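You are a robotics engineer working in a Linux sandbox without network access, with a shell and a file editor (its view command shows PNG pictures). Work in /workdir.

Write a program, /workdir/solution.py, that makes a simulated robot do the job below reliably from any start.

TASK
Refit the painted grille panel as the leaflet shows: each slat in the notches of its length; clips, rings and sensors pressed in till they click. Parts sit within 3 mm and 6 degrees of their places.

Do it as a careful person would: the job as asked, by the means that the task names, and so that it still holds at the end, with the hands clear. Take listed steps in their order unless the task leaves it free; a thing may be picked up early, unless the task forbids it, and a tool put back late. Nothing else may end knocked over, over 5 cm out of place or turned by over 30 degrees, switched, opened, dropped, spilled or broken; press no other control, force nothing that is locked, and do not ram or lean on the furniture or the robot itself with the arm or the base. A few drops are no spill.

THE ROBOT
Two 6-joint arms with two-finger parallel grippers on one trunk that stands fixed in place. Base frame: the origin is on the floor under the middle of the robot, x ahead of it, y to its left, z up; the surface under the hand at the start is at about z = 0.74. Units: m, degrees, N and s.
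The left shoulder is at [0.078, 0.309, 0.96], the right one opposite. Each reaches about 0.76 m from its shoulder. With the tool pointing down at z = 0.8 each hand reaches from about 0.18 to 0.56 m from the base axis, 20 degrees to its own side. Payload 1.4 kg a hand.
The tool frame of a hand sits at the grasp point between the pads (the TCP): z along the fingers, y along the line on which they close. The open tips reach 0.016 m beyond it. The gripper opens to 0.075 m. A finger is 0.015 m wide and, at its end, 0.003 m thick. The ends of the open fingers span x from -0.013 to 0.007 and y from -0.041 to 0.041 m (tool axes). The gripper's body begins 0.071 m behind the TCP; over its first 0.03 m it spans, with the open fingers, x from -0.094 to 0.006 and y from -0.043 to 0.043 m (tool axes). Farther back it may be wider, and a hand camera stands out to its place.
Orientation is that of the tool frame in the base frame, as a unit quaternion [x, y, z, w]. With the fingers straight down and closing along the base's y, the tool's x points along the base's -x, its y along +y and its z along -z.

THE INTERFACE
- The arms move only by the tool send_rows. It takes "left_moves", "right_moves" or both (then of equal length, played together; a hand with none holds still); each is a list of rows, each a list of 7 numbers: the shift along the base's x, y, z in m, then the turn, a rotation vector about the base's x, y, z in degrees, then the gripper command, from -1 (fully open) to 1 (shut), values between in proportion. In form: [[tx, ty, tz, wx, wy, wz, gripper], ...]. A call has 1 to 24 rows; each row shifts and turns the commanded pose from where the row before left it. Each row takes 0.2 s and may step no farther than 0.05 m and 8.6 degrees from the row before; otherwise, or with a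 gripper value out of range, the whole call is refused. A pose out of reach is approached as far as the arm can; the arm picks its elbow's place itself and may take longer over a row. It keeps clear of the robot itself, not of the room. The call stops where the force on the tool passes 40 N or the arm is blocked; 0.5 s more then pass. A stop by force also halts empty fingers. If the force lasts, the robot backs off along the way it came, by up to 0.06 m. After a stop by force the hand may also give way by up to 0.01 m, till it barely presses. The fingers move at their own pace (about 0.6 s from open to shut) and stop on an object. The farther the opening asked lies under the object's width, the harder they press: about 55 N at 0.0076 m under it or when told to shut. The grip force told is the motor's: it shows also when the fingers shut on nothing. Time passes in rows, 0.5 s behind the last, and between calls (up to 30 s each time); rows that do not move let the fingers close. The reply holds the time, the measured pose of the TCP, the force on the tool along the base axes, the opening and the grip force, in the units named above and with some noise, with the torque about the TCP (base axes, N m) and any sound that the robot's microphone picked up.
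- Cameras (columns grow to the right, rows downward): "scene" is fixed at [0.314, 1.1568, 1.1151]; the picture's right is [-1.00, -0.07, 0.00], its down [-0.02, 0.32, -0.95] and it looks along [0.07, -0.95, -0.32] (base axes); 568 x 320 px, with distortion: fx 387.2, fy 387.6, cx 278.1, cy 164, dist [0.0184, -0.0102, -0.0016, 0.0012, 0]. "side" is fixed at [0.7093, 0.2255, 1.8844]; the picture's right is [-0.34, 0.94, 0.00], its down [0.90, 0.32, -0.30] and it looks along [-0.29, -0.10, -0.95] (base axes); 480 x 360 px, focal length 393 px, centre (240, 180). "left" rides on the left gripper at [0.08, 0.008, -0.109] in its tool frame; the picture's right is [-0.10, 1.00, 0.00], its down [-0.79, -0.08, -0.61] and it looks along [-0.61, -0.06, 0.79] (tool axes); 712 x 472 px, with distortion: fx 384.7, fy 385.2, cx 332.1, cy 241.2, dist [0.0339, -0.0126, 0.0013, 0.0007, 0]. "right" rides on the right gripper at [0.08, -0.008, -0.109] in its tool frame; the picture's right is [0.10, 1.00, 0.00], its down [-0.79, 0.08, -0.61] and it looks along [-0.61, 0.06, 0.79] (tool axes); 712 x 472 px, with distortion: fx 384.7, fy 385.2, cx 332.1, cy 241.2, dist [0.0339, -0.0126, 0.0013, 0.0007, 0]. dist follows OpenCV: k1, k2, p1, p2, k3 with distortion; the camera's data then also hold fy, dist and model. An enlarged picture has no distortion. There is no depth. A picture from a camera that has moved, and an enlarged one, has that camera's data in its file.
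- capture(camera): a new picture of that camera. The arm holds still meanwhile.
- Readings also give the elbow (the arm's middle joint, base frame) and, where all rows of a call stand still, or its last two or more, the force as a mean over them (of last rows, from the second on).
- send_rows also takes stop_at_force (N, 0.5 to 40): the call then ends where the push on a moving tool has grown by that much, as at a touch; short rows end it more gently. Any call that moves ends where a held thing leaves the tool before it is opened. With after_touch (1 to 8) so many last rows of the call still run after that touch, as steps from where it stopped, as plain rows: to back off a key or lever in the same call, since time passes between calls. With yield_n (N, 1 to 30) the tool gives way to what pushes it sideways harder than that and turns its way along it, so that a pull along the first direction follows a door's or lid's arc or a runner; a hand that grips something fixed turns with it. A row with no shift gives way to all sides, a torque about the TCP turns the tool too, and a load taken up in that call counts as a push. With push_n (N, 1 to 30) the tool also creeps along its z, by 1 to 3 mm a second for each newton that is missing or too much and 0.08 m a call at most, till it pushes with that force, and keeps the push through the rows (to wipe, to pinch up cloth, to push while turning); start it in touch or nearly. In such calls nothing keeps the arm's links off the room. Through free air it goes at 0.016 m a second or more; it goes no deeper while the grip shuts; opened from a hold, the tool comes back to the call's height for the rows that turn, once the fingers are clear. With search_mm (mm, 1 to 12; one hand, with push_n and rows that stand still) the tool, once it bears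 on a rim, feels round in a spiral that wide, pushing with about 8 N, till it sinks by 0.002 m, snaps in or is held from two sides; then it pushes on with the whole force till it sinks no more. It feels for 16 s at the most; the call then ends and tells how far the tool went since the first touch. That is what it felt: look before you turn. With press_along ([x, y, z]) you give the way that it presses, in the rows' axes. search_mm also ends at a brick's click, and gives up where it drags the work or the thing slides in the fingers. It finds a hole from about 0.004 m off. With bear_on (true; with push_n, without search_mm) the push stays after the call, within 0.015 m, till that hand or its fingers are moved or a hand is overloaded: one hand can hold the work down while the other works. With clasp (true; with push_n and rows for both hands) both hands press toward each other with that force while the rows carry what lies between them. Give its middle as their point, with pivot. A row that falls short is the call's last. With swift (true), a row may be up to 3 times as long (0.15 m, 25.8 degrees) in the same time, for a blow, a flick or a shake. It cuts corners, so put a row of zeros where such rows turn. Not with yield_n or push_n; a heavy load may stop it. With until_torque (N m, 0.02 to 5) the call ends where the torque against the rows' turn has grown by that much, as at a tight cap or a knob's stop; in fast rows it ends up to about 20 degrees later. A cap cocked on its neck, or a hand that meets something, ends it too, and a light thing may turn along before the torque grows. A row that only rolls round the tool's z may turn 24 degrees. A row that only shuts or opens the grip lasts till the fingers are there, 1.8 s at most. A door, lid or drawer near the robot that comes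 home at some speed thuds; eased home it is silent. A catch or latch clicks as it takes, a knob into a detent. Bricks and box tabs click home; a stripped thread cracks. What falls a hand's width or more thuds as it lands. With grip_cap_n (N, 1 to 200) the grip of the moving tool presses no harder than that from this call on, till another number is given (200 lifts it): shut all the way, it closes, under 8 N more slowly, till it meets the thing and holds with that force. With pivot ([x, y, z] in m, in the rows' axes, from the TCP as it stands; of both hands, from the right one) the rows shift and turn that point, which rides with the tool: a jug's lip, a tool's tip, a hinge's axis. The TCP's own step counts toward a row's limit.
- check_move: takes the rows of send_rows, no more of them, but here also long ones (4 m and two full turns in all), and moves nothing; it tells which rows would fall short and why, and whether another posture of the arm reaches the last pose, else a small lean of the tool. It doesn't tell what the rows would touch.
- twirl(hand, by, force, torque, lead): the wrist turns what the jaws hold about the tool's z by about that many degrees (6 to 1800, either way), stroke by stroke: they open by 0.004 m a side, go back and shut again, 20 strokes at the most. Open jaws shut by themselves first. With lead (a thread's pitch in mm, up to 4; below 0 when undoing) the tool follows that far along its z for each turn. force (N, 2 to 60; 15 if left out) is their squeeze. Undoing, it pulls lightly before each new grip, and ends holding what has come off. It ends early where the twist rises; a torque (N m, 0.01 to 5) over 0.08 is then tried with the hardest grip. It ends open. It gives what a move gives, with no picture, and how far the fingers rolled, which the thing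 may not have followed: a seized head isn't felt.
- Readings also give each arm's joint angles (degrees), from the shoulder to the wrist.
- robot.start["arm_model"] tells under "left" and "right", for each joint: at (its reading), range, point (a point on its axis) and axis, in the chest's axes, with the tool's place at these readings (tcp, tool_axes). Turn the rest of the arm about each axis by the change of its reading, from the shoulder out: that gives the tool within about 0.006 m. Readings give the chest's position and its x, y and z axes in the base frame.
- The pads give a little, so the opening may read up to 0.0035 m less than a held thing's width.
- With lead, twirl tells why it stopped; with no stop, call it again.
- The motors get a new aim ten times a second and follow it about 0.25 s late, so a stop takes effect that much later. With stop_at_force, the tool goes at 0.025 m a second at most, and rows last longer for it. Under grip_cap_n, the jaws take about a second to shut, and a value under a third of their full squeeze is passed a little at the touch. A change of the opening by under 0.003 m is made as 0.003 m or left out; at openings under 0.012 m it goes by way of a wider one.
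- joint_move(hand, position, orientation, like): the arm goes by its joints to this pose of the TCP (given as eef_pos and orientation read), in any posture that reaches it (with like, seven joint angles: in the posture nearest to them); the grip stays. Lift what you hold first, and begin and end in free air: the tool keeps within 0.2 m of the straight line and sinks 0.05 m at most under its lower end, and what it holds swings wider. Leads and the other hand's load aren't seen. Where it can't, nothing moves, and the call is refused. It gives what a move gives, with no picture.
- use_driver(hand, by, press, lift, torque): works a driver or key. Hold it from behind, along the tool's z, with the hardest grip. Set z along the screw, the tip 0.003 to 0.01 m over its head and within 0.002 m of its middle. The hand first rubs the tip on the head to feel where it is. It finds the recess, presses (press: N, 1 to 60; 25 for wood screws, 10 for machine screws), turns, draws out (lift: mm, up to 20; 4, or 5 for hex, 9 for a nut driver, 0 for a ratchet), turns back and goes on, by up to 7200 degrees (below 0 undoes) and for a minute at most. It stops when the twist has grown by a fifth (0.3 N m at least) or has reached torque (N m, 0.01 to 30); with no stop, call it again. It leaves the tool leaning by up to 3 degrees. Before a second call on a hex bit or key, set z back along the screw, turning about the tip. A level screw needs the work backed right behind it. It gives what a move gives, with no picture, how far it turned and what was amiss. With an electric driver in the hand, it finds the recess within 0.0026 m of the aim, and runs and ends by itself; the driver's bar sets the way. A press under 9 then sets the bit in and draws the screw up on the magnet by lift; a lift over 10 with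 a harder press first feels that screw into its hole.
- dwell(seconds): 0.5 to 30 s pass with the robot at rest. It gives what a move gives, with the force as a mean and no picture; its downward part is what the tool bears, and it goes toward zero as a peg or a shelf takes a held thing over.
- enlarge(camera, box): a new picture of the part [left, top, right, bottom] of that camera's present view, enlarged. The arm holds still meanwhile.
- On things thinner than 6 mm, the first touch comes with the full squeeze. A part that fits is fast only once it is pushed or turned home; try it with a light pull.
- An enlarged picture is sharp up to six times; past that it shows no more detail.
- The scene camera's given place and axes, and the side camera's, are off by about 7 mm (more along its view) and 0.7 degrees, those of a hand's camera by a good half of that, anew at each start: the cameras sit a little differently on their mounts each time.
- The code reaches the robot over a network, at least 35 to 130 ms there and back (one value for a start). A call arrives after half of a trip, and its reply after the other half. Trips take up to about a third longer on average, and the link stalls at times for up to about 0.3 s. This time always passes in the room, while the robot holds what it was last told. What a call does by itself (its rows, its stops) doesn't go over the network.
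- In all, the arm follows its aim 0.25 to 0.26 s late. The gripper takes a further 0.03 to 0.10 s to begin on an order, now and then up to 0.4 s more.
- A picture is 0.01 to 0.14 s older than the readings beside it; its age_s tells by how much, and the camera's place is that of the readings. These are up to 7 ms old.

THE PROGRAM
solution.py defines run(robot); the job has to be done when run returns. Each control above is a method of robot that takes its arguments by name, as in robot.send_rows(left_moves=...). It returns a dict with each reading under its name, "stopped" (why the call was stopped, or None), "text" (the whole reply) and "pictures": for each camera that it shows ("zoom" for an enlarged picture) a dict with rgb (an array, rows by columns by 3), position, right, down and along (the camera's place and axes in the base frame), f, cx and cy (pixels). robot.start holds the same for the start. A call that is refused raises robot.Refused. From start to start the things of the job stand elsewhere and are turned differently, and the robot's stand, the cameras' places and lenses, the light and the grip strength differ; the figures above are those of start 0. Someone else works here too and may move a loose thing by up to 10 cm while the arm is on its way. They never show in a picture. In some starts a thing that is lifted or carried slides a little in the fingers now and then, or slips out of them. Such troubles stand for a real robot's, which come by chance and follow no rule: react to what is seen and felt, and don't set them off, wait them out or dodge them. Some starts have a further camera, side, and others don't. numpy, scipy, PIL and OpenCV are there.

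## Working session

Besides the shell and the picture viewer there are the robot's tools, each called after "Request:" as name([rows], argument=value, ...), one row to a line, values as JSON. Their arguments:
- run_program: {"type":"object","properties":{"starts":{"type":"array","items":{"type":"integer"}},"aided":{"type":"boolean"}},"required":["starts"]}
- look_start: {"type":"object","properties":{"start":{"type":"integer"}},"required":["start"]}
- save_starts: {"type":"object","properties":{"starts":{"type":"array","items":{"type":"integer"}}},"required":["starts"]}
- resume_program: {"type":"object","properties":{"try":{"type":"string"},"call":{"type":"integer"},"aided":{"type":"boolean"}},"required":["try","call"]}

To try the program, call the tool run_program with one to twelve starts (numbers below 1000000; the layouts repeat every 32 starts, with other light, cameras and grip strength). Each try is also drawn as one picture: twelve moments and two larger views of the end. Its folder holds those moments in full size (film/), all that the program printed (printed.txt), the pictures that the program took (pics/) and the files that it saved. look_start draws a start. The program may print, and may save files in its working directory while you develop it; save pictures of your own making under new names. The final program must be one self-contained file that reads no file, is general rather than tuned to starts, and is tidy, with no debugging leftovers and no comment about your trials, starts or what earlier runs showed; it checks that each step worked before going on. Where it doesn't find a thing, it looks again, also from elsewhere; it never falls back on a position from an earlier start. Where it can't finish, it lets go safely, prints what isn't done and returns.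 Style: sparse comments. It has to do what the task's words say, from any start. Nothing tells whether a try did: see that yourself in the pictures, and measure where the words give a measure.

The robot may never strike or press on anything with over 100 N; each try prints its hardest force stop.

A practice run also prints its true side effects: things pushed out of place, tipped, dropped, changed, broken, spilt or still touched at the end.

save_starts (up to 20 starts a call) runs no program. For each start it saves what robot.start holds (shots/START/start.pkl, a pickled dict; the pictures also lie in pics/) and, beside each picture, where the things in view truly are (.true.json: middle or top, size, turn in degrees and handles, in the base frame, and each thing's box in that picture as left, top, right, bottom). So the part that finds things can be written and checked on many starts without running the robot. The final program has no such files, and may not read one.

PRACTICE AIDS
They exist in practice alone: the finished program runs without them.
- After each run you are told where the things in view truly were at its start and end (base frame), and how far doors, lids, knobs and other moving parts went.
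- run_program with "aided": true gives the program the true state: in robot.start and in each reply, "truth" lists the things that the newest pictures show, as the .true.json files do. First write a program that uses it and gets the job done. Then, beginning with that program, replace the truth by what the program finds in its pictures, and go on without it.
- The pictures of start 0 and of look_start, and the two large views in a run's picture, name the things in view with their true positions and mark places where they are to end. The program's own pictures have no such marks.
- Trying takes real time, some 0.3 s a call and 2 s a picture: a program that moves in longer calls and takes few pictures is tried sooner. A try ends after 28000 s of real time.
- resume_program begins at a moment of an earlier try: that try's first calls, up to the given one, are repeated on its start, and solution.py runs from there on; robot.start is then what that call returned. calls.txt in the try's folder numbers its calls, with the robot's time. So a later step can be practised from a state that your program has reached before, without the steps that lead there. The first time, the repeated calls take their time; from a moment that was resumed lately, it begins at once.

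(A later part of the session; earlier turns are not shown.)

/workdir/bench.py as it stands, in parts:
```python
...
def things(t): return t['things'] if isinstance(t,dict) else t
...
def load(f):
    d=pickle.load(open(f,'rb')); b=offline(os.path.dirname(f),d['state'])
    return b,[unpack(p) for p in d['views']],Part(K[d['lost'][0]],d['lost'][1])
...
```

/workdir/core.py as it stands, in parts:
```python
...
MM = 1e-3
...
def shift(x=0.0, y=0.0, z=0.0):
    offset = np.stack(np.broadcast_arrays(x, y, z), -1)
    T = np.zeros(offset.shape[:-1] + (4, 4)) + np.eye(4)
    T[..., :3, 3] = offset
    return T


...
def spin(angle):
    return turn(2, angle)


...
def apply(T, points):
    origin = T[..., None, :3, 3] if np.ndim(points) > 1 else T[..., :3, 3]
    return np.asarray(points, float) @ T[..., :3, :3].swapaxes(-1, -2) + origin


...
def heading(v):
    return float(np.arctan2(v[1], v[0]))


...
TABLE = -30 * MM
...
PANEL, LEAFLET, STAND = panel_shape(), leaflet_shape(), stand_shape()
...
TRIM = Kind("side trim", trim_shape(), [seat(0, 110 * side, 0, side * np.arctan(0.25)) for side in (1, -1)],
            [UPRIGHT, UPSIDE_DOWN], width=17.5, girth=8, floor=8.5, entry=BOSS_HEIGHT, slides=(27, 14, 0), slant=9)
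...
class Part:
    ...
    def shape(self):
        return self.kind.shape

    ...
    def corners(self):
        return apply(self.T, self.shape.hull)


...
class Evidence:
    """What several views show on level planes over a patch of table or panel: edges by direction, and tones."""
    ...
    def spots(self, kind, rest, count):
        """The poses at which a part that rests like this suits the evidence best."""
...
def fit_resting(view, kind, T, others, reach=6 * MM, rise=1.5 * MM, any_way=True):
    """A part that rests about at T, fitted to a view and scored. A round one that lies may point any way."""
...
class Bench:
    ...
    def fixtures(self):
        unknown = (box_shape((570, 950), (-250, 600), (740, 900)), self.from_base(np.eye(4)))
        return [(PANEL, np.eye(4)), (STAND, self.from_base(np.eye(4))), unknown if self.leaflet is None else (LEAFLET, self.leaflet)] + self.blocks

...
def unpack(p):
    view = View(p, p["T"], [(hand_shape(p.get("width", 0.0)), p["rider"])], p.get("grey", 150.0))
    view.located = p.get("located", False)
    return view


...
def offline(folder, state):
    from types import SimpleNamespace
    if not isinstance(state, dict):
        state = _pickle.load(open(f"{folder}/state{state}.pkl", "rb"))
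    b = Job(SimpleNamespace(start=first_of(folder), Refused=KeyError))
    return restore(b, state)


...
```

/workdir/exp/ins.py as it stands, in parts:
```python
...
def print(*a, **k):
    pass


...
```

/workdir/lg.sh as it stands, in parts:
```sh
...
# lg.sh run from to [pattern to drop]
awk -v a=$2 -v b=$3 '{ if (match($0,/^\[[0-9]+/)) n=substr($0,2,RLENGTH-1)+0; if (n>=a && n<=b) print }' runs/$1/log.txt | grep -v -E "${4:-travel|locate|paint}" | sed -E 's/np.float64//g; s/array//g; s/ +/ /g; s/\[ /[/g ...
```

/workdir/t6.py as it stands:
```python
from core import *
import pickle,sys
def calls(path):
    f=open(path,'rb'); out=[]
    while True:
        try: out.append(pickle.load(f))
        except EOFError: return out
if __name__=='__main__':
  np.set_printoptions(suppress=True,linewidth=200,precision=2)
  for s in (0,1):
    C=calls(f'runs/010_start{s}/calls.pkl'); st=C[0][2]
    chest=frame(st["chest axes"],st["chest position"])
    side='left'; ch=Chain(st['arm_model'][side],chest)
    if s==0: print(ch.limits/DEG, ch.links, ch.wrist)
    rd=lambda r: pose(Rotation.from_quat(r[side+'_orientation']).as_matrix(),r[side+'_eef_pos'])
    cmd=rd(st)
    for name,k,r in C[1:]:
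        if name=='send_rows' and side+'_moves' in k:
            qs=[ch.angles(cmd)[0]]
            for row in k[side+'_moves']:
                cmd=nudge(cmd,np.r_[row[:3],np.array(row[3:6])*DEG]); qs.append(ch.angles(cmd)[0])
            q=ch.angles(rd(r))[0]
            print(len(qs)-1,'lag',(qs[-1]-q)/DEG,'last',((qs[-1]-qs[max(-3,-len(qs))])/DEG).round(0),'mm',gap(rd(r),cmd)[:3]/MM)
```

```bash
cd /workdir && cat src/e_arm.py src/f_plan.py
```

```text
# ---------------------------------------------------------------- kinematics and its calibration

class Chain:
    """An arm's kinematics, for many poses at once. Angles: azimuth, shoulder, elbow, wrist pitch, wrist swing, roll."""

    def __init__(self, model, chest):
        joints = [k for k, (low, high) in enumerate(model["range"]) if high > low]
        points = apply(chest, np.array(model["point"])[joints])
        axes = unit(np.array(model["axis"])[joints] @ chest[:3, :3].T)
        tool = chest @ frame(model["tool_axes"], model["tcp"])
        wrist = points[5] + axes[5] * ((points[4] - points[5]) @ axes[5])
        self.base = np.r_[points[0, :2], points[1, 2]]
        self.offset = norm(points[1] - self.base)
        self.links = np.array([norm(points[2] - points[1]), norm(points[3] - points[2]), norm(wrist - points[3])])
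        self.wrist = apply(inv(tool), wrist)
        at = self.angles(tool)[0]
        turned = self.pose(at + 0.01 * np.eye(6))
        signs = np.sign([gap(tool, T)[3:] @ axis for T, axis in zip(turned, axes)])
        spans = (np.array(model["range"])[joints] - np.array(model["at"])[joints, None]) * DEG
        self.limits = np.sort(at[:, None] + signs[:, None] * spans, 1)

    def joints(self, q):
        """Where the elbow, the wrist's pitch joint and the wrist's middle are."""
        pitch = np.cumsum(q[..., 1:4], -1)
        out, up = self.offset + np.cumsum(self.links * np.sin(pitch), -1), np.cumsum(self.links * np.cos(pitch), -1)
        return self.base + np.stack([out * np.cos(q[..., :1]), out * np.sin(q[..., :1]), up], -1)

    def pose(self, q):
        T = turn(2, q[..., 0]) @ turn(1, q[..., 1:4].sum(-1)) @ turn(0, q[..., 4]) @ turn(2, q[..., 5])
        T[..., :3, 3] = self.joints(q)[..., 2, :] - T[..., :3, :3] @ self.wrist
        return T

    def angles(self, T):
        """The angles for poses, or for the nearest ones in reach, and by how much those fall short."""
        wrist = T[..., :3, 3] + T[..., :3, :3] @ self.wrist - self.base
        azimuth = np.arctan2(wrist[..., 1], wrist[..., 0])
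        M = turn(2, -azimuth) @ T
        pitch = np.arctan2(M[..., 0, 2], M[..., 2, 2]) % (2 * np.pi)
        upper, fore, last = self.links
        out = np.hypot(wrist[..., 0], wrist[..., 1]) - self.offset - last * np.sin(pitch)
        up = wrist[..., 2] - last * np.cos(pitch)
        longest = np.sqrt(upper ** 2 + fore ** 2 + 2 * upper * fore * np.cos(4 * DEG))
        length = np.minimum(np.hypot(out, up), longest)
        elbow = np.arccos(np.clip((length ** 2 - upper ** 2 - fore ** 2) / (2 * upper * fore), -1, 1))
        shoulder = np.arctan2(out, up) - np.arctan2(fore * np.sin(elbow), upper + fore * np.cos(elbow))
        swing, roll = -np.arcsin(np.clip(M[..., 1, 2], -1, 1)), np.arctan2(M[..., 1, 0], M[..., 1, 1])
        return np.stack([azimuth, shoulder, elbow, pitch - shoulder - elbow, swing, roll], -1), np.hypot(out, up) - length

    def slack(self, q):
        """How far the joint that is nearest to its limit is from it; a straight elbow counts as a limit."""
        return np.minimum(np.minimum(q - self.limits[:, 0], self.limits[:, 1] - q).min(-1), q[..., 2] - 10 * DEG)


UNMODELLED = np.diag([(0.7 * MM) ** 2] * 3 + [(0.13 * DEG) ** 2] * 3)


def weight_moments(q):
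    lean = np.sin(np.cumsum(q[..., 1:4], -1)) * (0.76, 0.47, 0.15)
    return np.cumsum(lean[..., ::-1], -1)[..., ::-1]


class Calibration:
    """Where the panel stands, and each arm's joint offsets, sag and camera mount, fitted to all views of the panel."""

    def __init__(self, chains):
        self.chains = chains
        self.slots = {side: slice(6 + 15 * k, 21 + 15 * k) for k, side in enumerate(chains)}
        self.mounts = {}
        self.views = []
        self.prior = np.r_[0.5, 0.15, 0.77, 0, 0, 0, np.zeros(30)]
        arm = np.r_[[2 * DEG] * 6, [0.8 * DEG] * 3, [0.7 * MM] * 3, [0.25 * DEG] * 3]
        self.sigma = np.r_[0.3, 0.3, 3 * MM, 0.1 * DEG, 0.1 * DEG, 20 * DEG, arm, arm]
        self.values = self.prior.copy()
        self.spread = np.diag(self.sigma)

    def panel(self, values=None):
        return nudge(np.eye(4), (self.values if values is None else values)[:6])

    def mount(self, side, values=None):
        """The camera's pose in the tool frame. It is only turned about the fingertips, which so stay where they are seen."""
        own = (self.values if values is None else values)[self.slots[side]]
        return moved(self.mounts[side], np.r_[0, 0, 0, own[12:]], 15 * MM * UP)

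    def offsets(self, side, q, values=None):
        own = (self.values if values is None else values)[self.slots[side]]
        result = np.zeros(q.shape) + own[:6]
        result[..., 1:4] += own[6:9] * weight_moments(q)
        return result

    def tool(self, side, q, values=None):
        """The true pose in the world for angles as they are read."""
        own = (self.values if values is None else values)[self.slots[side]]
        return inv(self.panel(values)) @ self.chains[side].pose(q + self.offsets(side, q, values)) @ shift(*own[9:12])

    def angles(self, side, T):
        q, short = self.chains[side].angles(self.panel() @ T @ shift(*-self.values[self.slots[side]][9:12]))
        return q - self.offsets(side, q - self.offsets(side, q)), short

    def misses(self, values):
        result = np.zeros((len(self.views), 6))
        for side in self.mounts:
            own = [k for k, view in enumerate(self.views) if view[0] == side]
            if own:
                q, seen, weights = (np.array([self.views[k][column] for k in own]) for column in (1, 2, 3))
                model = self.tool(side, q, values) @ self.mount(side, values)
                result[own] = (weights @ gap(model, seen)[..., None])[..., 0]
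        return result

    def add(self, side, q, camera, cov):
        self.views.append((side, q, camera, np.linalg.inv(np.linalg.cholesky(cov + UNMODELLED))))
        for attempt in range(3):
            misses = self.misses(self.values)
            trust = 1 / np.sqrt(1 + (misses ** 2).sum(1, keepdims=True) / (40 if attempt else 4000))
            J = np.array([((self.misses(self.values + step) - misses) * trust).ravel() * 1e3 for step in np.diag(self.sigma) / 1e3]).T
            pull = J.T @ (misses * trust).ravel() + (self.values - self.prior) / self.sigma
            cov = np.linalg.inv(J.T @ J + np.eye(len(pull)))
            self.values = self.values - self.sigma * (cov @ pull)
        self.spread = self.sigma[:, None] * np.linalg.cholesky(cov)

    def doubt(self, side, q, play=0.0):
        """The covariance of the camera's pose as it is reckoned for these angles, if each has so much play."""
        poses = [self.tool(side, q, values) @ self.mount(side, values) for values in self.values + self.spread.T / 100]
        poses += list(self.tool(side, q + play / 100 * np.eye(6)) @ self.mount(side))
        J = gap(self.tool(side, q) @ self.mount(side), np.array(poses)) * 100
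        return J.T @ J + UNMODELLED


# ---------------------------------------------------------------- an arm

OPEN = 75 * MM


class Trouble(Exception):
    """A step didn't go as planned."""


class Gone(Trouble):
    """A part is no longer where it was."""

    def __init__(self, part, why):
        super().__init__(f"a {part.kind.name} {why}")
        self.part = part


class Arm:
    """Moves in the world's frame. Rows always start from the pose as read, so each move also mends the last one's error."""

    def __init__(self, robot, side, calibration):
        self.robot, self.side, self.calibration = robot, side, calibration
        self.chain = calibration.chains[side]
        self.take(robot.start)
        self.opening = self.width
        self.lens = robot.start["pictures"][side]
        self.nominal_mount = inv(self.read) @ camera_pose(self.lens)
        calibration.mounts[side] = self.nominal_mount
        self.error = np.zeros(6)
        self.clicked = False
        self.load, self.hold, self.origin = None, None, None
        self.failures = []

    def take(self, reply):
        self.read = pose(Rotation.from_quat(reply[self.side + "_orientation"]).as_matrix(), reply[self.side + "_eef_pos"])
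        self.q = self.chain.angles(self.read)[0]
        self.width = reply[self.side + "_gripper_width"]
        self.force = np.array(reply[self.side + "_contact_force"])

    @property
    def mount(self):
        return self.calibration.mount(self.side)

    @property
    def tool(self):
        return nudge(self.calibration.tool(self.side, self.q), self.error)

    @property
    def base(self):
        return apply(inv(self.calibration.panel()), self.chain.base)

    def reach(self, poses):
        return np.linalg.norm(poses[:, :2, 3] - self.base[:2], axis=1)

    def send(self, steps, **options):
        """Plays steps (shift, turn) as rows. Returns why they were stopped, or None."""
        grip = float(np.clip(1 - 2 * self.opening / OPEN, -1, 1))
        rows = [[*map(float, step[:3]), *map(float, step[3:] / DEG), grip] for step in np.asarray(steps, float)]
        for batch in batches(rows, 24):
            try:
                reply = self.robot.send_rows(**{self.side + "_moves": batch}, **options)
            except self.robot.Refused as refusal:
                raise Trouble(f"a move was refused: {refusal}")
            self.take(reply)
            self.clicked |= any(sound in str(reply.get("heard")) for sound in ("snap", "click"))
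            if "heard" in reply:  # dev
                note("heard", reply["heard"])
            if self.load is not None:
                self.load.T = self.tool @ self.hold
                if self.width < 3 * MM or "left the tool" in str(reply["stopped"]):
                    part, self.load = self.load, None
                    raise Gone(part, "slipped out of the fingers")
            if reply["stopped"] or "out of reach" in reply["text"]:
                note("stopped", reply["stopped"])
                return reply["stopped"] or "out of reach"
        return None

    def readings(self, poses):
        return self.chain.pose(self.calibration.angles(self.side, np.array([nudge(T, -self.error) for T in poses]))[0])

    def steps(self, legs, pace=35 * MM):
        """Steps along legs of poses, with a halt between one leg and the next. A load is carried gently."""
        steps, here = [], self.read
        pace, swing = (pace, 7 * DEG) if self.load is None else (min(pace, 18 * MM), 4.5 * DEG)
        for leg in legs:
            aims = np.concatenate([[here], self.readings(leg)])
            moves = gap(aims[:-1], aims[1:])
            times = np.r_[0, np.cumsum(np.maximum(np.linalg.norm(moves[:, :3], axis=1) / pace, np.linalg.norm(moves[:, 3:], axis=1) / swing) + 1e-6)]
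            marks = np.interp(np.linspace(0, times[-1], int(np.ceil(times[-1])) + 1), times, np.arange(len(aims)))
            index = np.minimum(marks.astype(int), len(moves) - 1)
            aims = np.array([nudge(aims[k], (mark - k) * moves[k]) for k, mark in zip(index, marks)])
            steps += [np.zeros(6)] * bool(steps) + list(gap(aims[:-1], aims[1:]))
            here = aims[-1]
        return steps

    def move(self, *poses, pace=35 * MM, **options):
        return self.send(self.steps([[T] for T in poses], pace), **options)

    def trace(self, poses):
        """A row for each pose after the first, which stands for the present command. For moves in contact."""
        aims = self.readings(poses)
        return self.send(gap(aims[:-1], aims[1:]))

    def press(self, force):
        return self.send(np.zeros((4, 6)), push_n=force, press_along=[0, 0, -1])

    def settle(self, T, within=0.5 * MM, lever=0.06, tries=4):
        """Moves to T and mends what the joints' friction leaves over. An angle counts as its arc at lever."""
        for _ in range(tries):
            miss = gap(self.tool, T)
            if norm(miss[:3]) < within and norm(miss[3:]) * lever < within:
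                break
            if self.move(T):
                raise Trouble("the hand was stopped on its way")

    def withdraw(self, T):
        """Moves out of contact to T. After a push the command lies deep under the hand, so this may take several moves."""
        for _ in range(4):
            if self.move(T, pace=10 * MM) == "out of reach" or norm(gap(self.tool, T)[:3]) < 4 * MM:
                break

    def grip(self, opening):
        self.opening = min(opening, OPEN)
        self.send([np.zeros(6)])

    def picture(self, box=None):
        if box is None:
            return self.robot.capture(camera=self.side)["pictures"][self.side]
        return self.robot.enlarge(camera=self.side, box=[float(edge) for edge in box])["pictures"]["zoom"]

    def view(self, picture):
        view = View(picture, self.tool @ self.mount, [(hand_shape(self.width), inv(self.mount))])
        view.source = self.side, self.q
        return view

    def look(self):
        picture = self.picture()
        self.read = camera_pose(picture) @ inv(self.nominal_mount)
        self.q = self.chain.angles(self.read)[0]
        return self.view(picture)


# ---------------------------------------------------------------- keeping clear of things

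class Relief:
    """How high everything stands over the table, in whole mm on a 1 mm grid, widened by each of MARGINS."""

    LOW, CELLS, MARGINS = np.array([-0.75, -0.9]), (1400, 1800), (0, 2, 5, 12)

    def __init__(self, placed, under=None):
        heights = np.zeros(self.CELLS, np.uint8) if under is None else under.maps[0].copy()
        for shape, T in placed:
            for corners, planes in zip(shape.corners, Scene([(shape, T)]).planes):
                cells = (apply(T, corners)[:, :2] - self.LOW) / MM
                low, high = np.clip([cells.min(0), cells.max(0) + 1], 0, self.CELLS).astype(int)
                x, y = (self.LOW[k] + (np.arange(low[k], high[k]) + 0.5) * MM for k in (0, 1))
                top, bottom = np.full((len(x), len(y)), 9.0), np.full((len(x), len(y)), -9.0)
                for a, b, c, d in np.unique(planes, axis=0):
                    level = -(a * x[:, None] + b * y + d) / (c if abs(c) > 1e-6 else 1e-6)
                    top, bottom = (np.minimum(top, level), bottom) if c > -1e-6 else (top, np.maximum(bottom, level))
                patch = heights[low[0]:high[0], low[1]:high[1]]
                patch[:] = np.maximum(patch, np.clip((top - TABLE) / MM + 0.5, 0, 255) * (top > bottom))
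        self.maps = np.array([cv2.dilate(heights, cv2.getStructuringElement(cv2.MORPH_ELLIPSE, (2 * m + 1,) * 2)) for m in self.MARGINS])

    def height(self, points, level=0):
        cell = np.clip((points[..., :2] - self.LOW) / MM, 0, np.array(self.CELLS) - 1).astype(np.int32)
        return self.maps[level, cell[..., 0], cell[..., 1]] * MM + TABLE

    def depth(self, poses, points, level, floor=TABLE):
        """How far points riding on each pose lie under the relief; those marked for it keep 5 mm more away."""
        wide = points[:, 3].astype(int)
        levels, result = np.maximum(level, 2 * wide), []
        for batch in batches(poses, 500):
            placed = apply(batch.astype(np.float32), points[:, :3])
            result.append((np.maximum(self.height(placed, levels), floor) + 5 * MM * wide - placed[..., 2]).max(1))
        return np.concatenate(result + [[]])


def tool_turn(yaw, tilt=0.0, lean=0.0):
    """yaw: where the camera faces. tilt: the fingers point ahead, the camera dips. lean: they point aside."""
    return spin(yaw) @ turn(1, -tilt) @ turn(0, lean) @ turn(1, np.pi)


def strain(arm, poses):
    """What poses cost for being near the arm's limits; infinite beyond them."""
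    q, short = arm.calibration.angles(arm.side, poses)
    slack = arm.chain.slack(q)
    return np.where((short > 0) | (slack < 3 * DEG), np.inf, 2 * np.maximum(1 - slack / (18 * DEG), 0) ** 2)


def misgivings(arm, poses):
    """What poses cost for being like those at which the arm has failed."""
    near = [(np.linalg.norm(poses[:, :3, 3] - T[:3, 3], axis=1) < 50 * MM) & ((poses[:, :3, :3] * T[:3, :3]).sum((1, 2)) > 1 + 2 * np.cos(20 * DEG))
            for T in arm.failures]
    return 3.0 * sum(near)


def route(arm, goal, points, relief, above=14 * MM):
    """Legs of poses that take the hand and its load to goal over everything in between, or None."""
    start = arm.tool
    ends = arm.calibration.angles(arm.side, np.array([start, goal]))[0]
    middle = ends.mean(0)
    tucked = np.r_[middle[0], 10 * DEG, 95 * DEG, 75 * DEG, 0, middle[5]]
    low, high = (arm.chain.limits + (5 * DEG, -5 * DEG)).T
    low[2] = 12 * DEG
    s = np.linspace(0, 1, 41)
    found = []
    for pull in (0, 0.4, 0.8):
        q = ends[0] + s[:, None] * (ends[1] - ends[0]) + pull * np.sin(np.pi * s)[:, None] * (tucked - middle)
        poses = arm.calibration.tool(arm.side, q)
        poses[:, 2, 3] = np.interp(s, (0, 1), (start[2, 3], goal[2, 3]))
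        lowest = poses[:, 2, 3].copy()
        for _ in range(3):
            poses[:, 2, 3] = heights = arch(poses[:, 2, 3] + np.maximum(relief.depth(poses, points, 3, TALLEST) + above, 0))
            q = arm.calibration.angles(arm.side, poses)[0]
            within = np.clip(q, low, high)
            poses = arm.calibration.tool(arm.side, within)
            within[:, 1] -= (heights - poses[:, 2, 3]) / np.maximum(arm.reach(poses), 0.2)
            poses = arm.calibration.tool(arm.side, within)
        if relief.depth(poses, points, 2).max() < -above / 2:
            found.append(((poses[:, 2, 3] - lowest).max() + 0.1 * pull + 0.5 * np.maximum(low - q, q - high).max().clip(0), poses))
    if not found:
        return None
    poses = min(found, key=lambda item: item[0])[1]
    rises, sinks = norm(gap(start, poses[0])[:3]) > 3 * MM, norm(gap(goal, poses[-1])[:3]) > 3 * MM
    return [poses[:1]] * rises + [poses[1:] if sinks else [*poses[1:-1], goal]] + [[goal]] * sinks


def arch(heights):
    """The lowest curve over these heights that has no dip."""
    return np.minimum(np.maximum.accumulate(heights), np.maximum.accumulate(heights[::-1])[::-1])


def viewpoints(arm, targets, distance, points, relief):
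    """Tool poses whose camera shows the targets just ahead of the fingertips, and what each costs."""
    target = targets.mean(0)
    radial = heading(target - arm.base)
    yaw, tilt, farther = grid(radial + span(110 * DEG, 22 * DEG), np.arange(-30, 41, 10) * DEG, (0.75, 1)).T
    poses = tool_turn(yaw, tilt)
    rays = poses[:, :3, :3] @ arm.mount[:3, :3] @ unit((0, -0.27, 1))
    poses[:, :3, 3] = target - rays * (distance * farther)[:, None] - poses[:, :3, :3] @ arm.mount[:3, 3]
    cost = strain(arm, poses) + 2 * misgivings(arm, poses) + 12 * (1 + rays[:, 2]) + 4 * (1 - farther)
    cost += 0.3 * np.abs(arm.calibration.angles(arm.side, poses)[0] - arm.q).max(1)
    cost += 20 * (sharpness(arm.view(arm.lens), poses @ arm.mount, targets) == 0).mean(1)
    cost[relief.depth(poses, points, 3) > -12 * MM] = np.inf
    return poses, cost
```

```bash
cd /workdir && cat > t53.py <<'E'
from bench import *
for run,ns in (('019_start103',(208,244,278,347,385)),):
  for n in ns:
    f=f'runs/{run}/search{n}.pkl'; b,views,lost=load(f); d=pickle.load(open(f,'rb'))
    if lost.kind is not TRIM: print(n,lost.kind.name); continue
    print(n,[(x['name'],x['centre'],x['tilt']) for x in things(d['truth']) if x['name']=='side trim'])
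    around=lost.middle
    ev=Evidence(views, around[:2] - 0.18, around[:2] + 0.18, TABLE, b.fixtures())
    for rest in (0,1):
        for rough,T in ev.spots(TRIM,rest,3):
            if (np.abs(T[:2, 3]) < PANEL.hull[:, :2].max(0)).all(): continue
            out=[]
            for v in views:
                p=fit_resting(v,TRIM,T,b.fixtures())
                if p.score>0.3: out.append((round(p.score,2),p.dev,round((p.corners[:,2].min()-TABLE)/MM,1),v.located))
            if out: print('  rest',rest,round(rough,2),(T[:2,3]/MM).round(),out)
E
python3 t53.py 2>&1 | sed 's/np.float64//g'
```

```text
208 [('side trim', [0.347, 0.465, 0.748], 0), ('side trim', [0.37, -0.239, 0.748], 0)]
  rest 0 0.89 [-164. -339.] [(0.9, (0.9, 1.0, 112), (0.4), True), (0.85, (0.85, 1.0, 131), (-0.4), True), (0.85, (0.85, 1.0, 118), (-0.6), True)]
  rest 0 0.58 [-278. -439.] [(0.37, (0.37, 1.0, 72), (0.0), True)]
  rest 1 0.81 [-162. -337.] [(0.88, (0.88, 1.0, 84), (-4.3), True), (0.94, (0.94, 1.0, 104), (-7.7), True), (0.74, (0.74, 1.0, 113), (-4.7), True)]
  rest 1 0.69 [-274. -429.] [(0.4, (0.4, 1.0, 86), (0.1), True), (0.46, (0.46, 1.0, 117), (2.2), True)]
  rest 1 0.66 [ -42. -363.] [((0.4), (0.43, 0.92, 86), (-0.5), True), (0.52, (0.52, 1.0, 69), (-1.0), True)]
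244 [('side trim', [0.347, 0.465, 0.748], 0), ('side trim', [0.393, -0.142, 0.748], 0)]
  rest 0 0.93 [-139. -242.] [(0.87, (0.87, 1.0, 114), (0.1), True), (0.81, (0.81, 1.0, 134), (-0.9), True), (0.86, (0.86, 1.0, 125), (-0.7), True)]
  rest 0 0.72 [-275. -144.] [(0.31, (0.31, 1.0, 25), (-0.2), True), (0.38, (0.38, 1.0, 121), (0.0), True)]
  rest 1 0.86 [-141. -242.] [(0.95, (0.95, 1.0, 77), (-2.8), True), (0.67, (0.67, 1.0, 108), (-3.9), True), (0.9, (0.9, 1.0, 113), (-8.3), True)]
  rest 1 0.85 [-273. -148.] [(0.5, (0.5, 1.0, 119), (-0.1), True)]
278 [('side trim', [0.347, 0.465, 0.748], 0), ('side trim', [0.334, -0.095, 0.748], 0)]
  rest 0 0.94 [-198. -194.] [(0.9, (0.9, 1.0, 132), (-0.4), True), (0.91, (0.91, 1.0, 131), (-0.3), True), (0.88, (0.88, 1.0, 122), (-0.7), True)]
  rest 1 0.89 [-200. -192.] [(0.87, (0.87, 1.0, 101), (-6.4), True), (0.95, (0.95, 1.0, 107), (-7.5), True), (0.86, (0.86, 1.0, 98), (-6.8), True)]
347 [('side trim', [0.387, 0.457, 0.748], 0), ('side trim', [0.529, 0.211, 0.778], 0)]
  rest 0 0.95 [-140.  359.] [(0.94, (0.94, 1.0, 153), (0.2), False), (0.86, (0.86, 1.0, 125), (0.3), True), (0.92, (0.92, 1.0, 98), (-1.5), False)]
  rest 0 0.55 [-122.  365.] [(0.36, (0.36, 1.0, 125), (-0.5), True), (0.32, (0.32, 1.0, 162), (-2.0), False)]
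  rest 0 0.55 [-158.  353.] [(0.44, (0.44, 1.0, 103), (-0.2), False), (0.37, (0.37, 1.0, 125), (-0.7), True)]
  rest 1 0.91 [-142.  361.] [(0.94, (0.94, 1.0, 114), (-5.9), False), (0.88, (0.88, 1.0, 114), (-7.1), True), (0.97, (0.97, 1.0, 83), (-4.2), False)]
  rest 1 0.6 [-162.  357.] [(0.51, (0.51, 1.0, 74), (-0.1), False)]
  rest 1 0.6 [-26. 253.] [(0.31, (0.31, 1.0, 109), (-0.3), True), ((0.59), (0.59, 0.99, 50), (0.1), False)]
385 []
  rest 0 0.72 [-100. -322.] [(0.87, (0.87, 1.0, 132), (7.6), True), (0.65, (0.65, 1.0, 123), (1.1), True), (0.83, (0.83, 1.0, 106), (3.0), True)]
  rest 0 0.56 [ -12. -254.] [(0.33, (0.33, 1.0, 120), (-1.0), True), (0.42, (0.42, 1.0, 164), (0.1), True)]
  rest 1 0.9 [-100. -322.] [(0.99, (0.99, 1.0, 101), (-0.6), True), (0.77, (0.77, 1.0, 103), (-0.7), True), (0.93, (0.93, 1.0, 86), (0.2), True)]
  rest 1 0.69 [ -42. -362.] [(0.65, (0.65, 1.0, 69), (1.8), True), (0.34, (0.34, 1.0, 107), (-0.4), True), (0.55, (0.55, 1.0, 107), (-0.6), True)]
  rest 1 0.6 [-106. -300.] [(0.47, (0.47, 1.0, 103), (-0.9), True), (0.32, (0.32, 1.0, 128), (-0.8), True)]
```

```bash
cd /workdir && cat > t54.py <<'E'
from bench import *
run='runs/019_start103'
st=sorted(int(re.findall(r'\d+',f)[-1]) for f in glob.glob(run+'/state*.pkl'))
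for f in sorted(glob.glob(run+'/spot*.pkl'),key=lambda f:int(re.findall(r'\d+',f)[-1])):
    p,name,T,T0=pickle.load(open(f,'rb'))
    if name!='side trim': continue
    n=int(re.findall(r'\d+',f)[-1]); b=offline(run,max(s for s in st if s<=n)); v=unpack(p)
    mid=apply(T0,TRIM.shape.middle); out=[]
    for rest in TRIM.rests:
        S=shift(mid[0],mid[1],TABLE)@spin(heading(T0[:3,0]))@rest
        for rise in (0.3,2):
            q=fit_resting(v,TRIM,S,b.fixtures(),12*MM,rise*MM)
            out.append((round(float(q.score),2),getattr(q,'dev',(0,0,0))[2],round(float(q.corners[:,2].min()-TABLE)/MM,1)))
    print(n,'assumed',round(T0[2,2]),v.located,out)
E
python3 t54.py 2>&1 | sed 's/np.float64//g'
```

```text
181 assumed 1 False [(0.69, 126, 0.8), (0.77, 126, -1.7), (0.59, 108, -3.9), (0.72, 108, -9.4)]
194 assumed 1 True [(0.63, 136, 0.7), (0.86, 138, -4.0), (0.43, 95, -1.9), (0.47, 96, -4.5)]
210 assumed -1 True [(0.69, 134, -0.6), (0.9, 134, -6.1), (0.56, 108, -0.2), (0.55, 108, -3.6)]
246 assumed -1 True [(0.92, 94, -0.8), (0.92, 94, -2.3), (0.49, 68, -0.3), (0.9, 70, -9.2)]
280 assumed -1 True [(0.85, 146, -1.0), (0.93, 146, -3.7), (0.42, 108, -0.7), (0.59, 108, -2.3)]
290 assumed 1 True [(0.92, 138, 0.6), (0.92, 138, -0.3), (0.6, 108, -3.6), (0.91, 108, -9.4)]
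317 assumed -1 False [(0.86, 146, -1.1), (0.89, 146, -2.3), (0.63, 108, -0.5), (0.67, 108, -2.4)]
350 assumed -1 False [(0.93, 146, -1.0), (0.94, 146, -2.9), (0.63, 108, -0.6), (0.68, 108, -3.3)]
387 assumed -1 True [(0.62, 134, 0.1), (0.61, 134, 1.4), (0.93, 108, -0.6), (0.91, 108, -1.6)]
424 assumed -1 True [(0.88, 143, -1.2), (0.89, 143, -4.0), (0.57, 108, -0.4), (0.58, 108, -2.8)]
459 assumed -1 True [(0.9, 93, -0.4), (0.89, 93, -1.5), (0.69, 67, -0.3), (0.98, 69, -10.2)]
492 assumed -1 True [(0.89, 94, -0.3), (0.85, 94, -1.5), (0.58, 68, -0.2), (0.98, 71, -10.4)]
```

```bash
cd /workdir && grep -h -E "ENTERED .*slat" runs/019_*/log.txt | sed -E 's/ +/ /g; s/\[ /[/g' | awk -F'[][]' '{print $4}' | sort -n | tr '\n' '|'; echo; for r in 019_start99 019_start105; do grep -E "ENTERED .*slat|HEIGHT .*slat|TROUBLE|SLID" runs/$r/log.txt | sed -E 's/ +/ /g' | cut -c1-150 | head -42; echo; done
```

```text
-6.3 -1.4 3.3|-5.7 1.6 3. |-4.2 1. 3.1|-3.8 -2. 1.7|-3.3 -1.2 0.5|-3.2 0.3 2.9|-3. -0.5 2.4|-2.9 2.4 1.3|-2.7 -1.3 2.2|-2.7 1.6 3.7|-2.6 1. 2.7|-2.3 0.4 2.8|-2.3 0.6 2.7|-2.2 -0.1 2. |-2.2 -0.8 3.2|-2.1 -0.4 1.7|-2.1 0.1 0.2|-2.1 0.3 2.9|-2.1 0.6 2.4|-2. -0.1 1.8|-2. 0.3 2.6|-1.9 -2.4 2.8|-1.9 0.3 -0.7|-1.8 1.4 3.2|-1.7 0. 1.6|-1.7 0.4 1.1|-1.7 0.9 2. |-1.6 -0.2 1.9|-1.6 -0.3 1.6|-1.5 0.3 2.2|-1.4 -1.7 5.5|-1.3 -0.3 2.3|-1.3 1.4 2.3|-1.2 -0.2 1. |-1. -1. 2.7|-0.9 0.6 4.1|-0.8 -0. 4. |-0.8 -1.2 1.7|-0.8 0. 1.4|-0.8 1.1 3.3|-0.7 -0.1 2.9|-0.7 -1.7 2.2|-0.5 -0.4 0.5|-0.5 -0.6 -0.1|-0.5 -0.7 0.7|-0.5 -0.9 2.5|-0.4 1.3 2.4|-0.3 0. 2. |-0.1 -0. 2.2|0.1 -0.6 1.1|0.6 0.5 3. |1.6 -0.9 2. |9.5 3.4 -1.5|9.6 3.5 2.1|
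[72 127s] ENTERED long slat [-0.8 -1.2 1.7] [-1.3 -2.8 0.3 -0.7 0.2 -0.2] [-3.3 0. 0.5]
[75 142s] HEIGHT long slat -0.5 [-0.5 1.8 -0.3 -0.2 -0.3 1.1] [ 1.3 -3.3 3.2]
[96 170s] SLID? 0.52 19 0.59 22
[96 170s] SLID? 0.52 19 0.95 26
[100 178s] ENTERED short slat [-2.7 1.6 3.7] [ 1.3 -1. 2.1 -0.5 -0.5 -0. ] [ 0.5 -0.9 2.7]
[103 193s] HEIGHT short slat 0.9 [0.4 8.6 0.3 0.8 0.3 0.4] [-2.8 -1.2 5. ]
[113 209s] TROUBLE a short slat isn't in its seat
[131 248s] SLID? 0.6 25 0.68 29
[131 248s] SLID? 0.6 25 0.89 30
[135 256s] ENTERED short slat [ 1.6 -0.9 2. ] [-0.8 -4.8 1.1 -1.3 -0.4 0.4] [-3.2 -1.5 0.8]
[138 271s] HEIGHT short slat -1.7 [ 0.8 -1.6 -1.1 -0.6 -0.1 1.1] [-0.9 -0.9 -0.2]
[148 286s] TROUBLE a short slat isn't in its seat
[163 319s] SLID? 0.41 31 0.59 30
[163 319s] SLID? 0.41 31 0.96 33
[170 329s] ENTERED short slat [-0.3 0. 2. ] [ 0.2 -3.2 0.6 -0.7 0.2 0.1] [-0.8 -0.9 0.8]
[173 343s] HEIGHT short slat -3.8 [ 0.8 0.5 -3.2 -0.7 0.4 0.6] [ 2. -1.3 -0.4]
[196 382s] SLID? 0.34 35 0.59 35
[196 382s] SLID? 0.59 35 0.73 33
[202 391s] ENTERED shortest slat [-1.4 -1.7 5.5] [ 1.8 2.4 4. 0.5 -0.5 -0.3] [-1.2 -0.4 0.8]
[205 406s] HEIGHT shortest slat -1.8 [ 2.9 -1.5 -1.2 0.8 -0.3 -0.1] [ 2.1 2.9 -1.3]
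[231 451s] ENTERED longest slat [-0.8 -0. 4. ] [-0.1 -2.9 2.5 -0.6 -0.3 0.1] [-2.8 -0.4 1. ]
[234 466s] HEIGHT longest slat -0.3 [ 0.3 1.8 -0.4 0.1 -0.4 0.4] [ 3.1 -2.8 1.6]
[250 485s] SLID? 0.37 72 0.75 67
[250 485s] SLID? 0.75 67 0.74 68
[453 812s] SLID? 0.58 101 0.57 101
[453 812s] SLID? 0.58 101 0.57 101
[477 850s] SLID? 0.51 93 0.51 94
[477 850s] SLID? 0.51 93 0.49 94

[66 126s] SLID? 0.41 22 0.62 24
[66 126s] SLID? 0.62 24 0.95 24
[72 136s] ENTERED short slat [9.6 3.5 2.1] [ 3. -12.1 2.2 -2.4 -0.6 -0.2] [-2.5 -9.2 10.6]
[80 146s] ENTERED short slat [-6.3 -1.4 3.3] [-0.9 2.2 1.2 0.2 0. 0.5] [-1.6 0.1 1.3]
[83 161s] HEIGHT short slat 0.4 [-0.5 14.6 -1.4 2.1 -0.1 0.2] [ 0.9 -1.9 4.3]
[92 174s] TROUBLE a short slat isn't in its seat
[108 211s] SLID? 0.56 30 0.67 29
[108 211s] SLID? 0.56 30 0.9 30
[114 220s] ENTERED short slat [-5.7 1.6 3. ] [ 1.4 1.8 1.2 -0.2 -0.5 0.2] [-2. -0.1 0.5]
[117 235s] HEIGHT short slat 1.1 [ 2.2 14.2 -0.1 1.5 -0.5 0.1] [ 0.8 -2.8 5. ]
[126 248s] TROUBLE a short slat isn't in its seat
[148 295s] ENTERED short slat [ 0.1 -0.6 1.1] [-0.5 -3.8 -0.3 -0.6 0.1 -0. ] [-2.7 -1.3 1.2]
[151 310s] HEIGHT short slat -1.0 [ 0.7 1.1 -1.2 0.2 -0. 0.7] [-0.5 -5.2 8.2]
[177 348s] ENTERED shortest slat [-0.5 -0.7 0.7] [-0.9 -3.1 -0.4 -0.9 -0.4 0. ] [-1.9 -2. 0.2]
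[180 363s] HEIGHT shortest slat -0.5 [ 0.5 1.1 -0.2 -0.5 -0.8 0.4] [ 1.8 -4. 6.5]
[210 408s] ENTERED longest slat [-3. -0.5 2.4] [-0.7 -0.7 1.2 -0.8 -0.4 -0. ] [-2.5 -0.8 0.4]
[213 423s] HEIGHT longest slat 0.4 [ 0.9 4.4 1.1 -0.6 -0.5 0.6] [ 1.7 -4.3 5.3]
[234 453s] SLID? 0.58 52 0.84 54
[234 453s] SLID? 0.84 54 0.93 55
[242 469s] ENTERED long slat [-0.9 0.6 4.1] [-0.6 2.7 2.8 0.8 -0.1 0. ] [-2.7 0. 0.2]
[245 484s] HEIGHT long slat -1.7 [ 1.5 -1.2 -1. 0.7 -0.5 0. ] [3.6 3.6 2.4]
[413 780s] SLID? 0.54 11 0.63 11
[413 780s] SLID? 0.54 11 0.65 15
[488 897s] SLID? 0.59 99 0.59 99
[488 897s] SLID? 0.59 99 0.59 99
[513 937s] SLID? 0.57 98 0.58 97
[513 937s] SLID? 0.57 98 0.6 97
[535 975s] SLID? 0.26 151 0.77 147
[535 975s] SLID? 0.77 147 0.76 148
[602 1068s] SLID? 0.58 54 0.59 55
[602 1068s] SLID? 0.58 54 0.71 69
```

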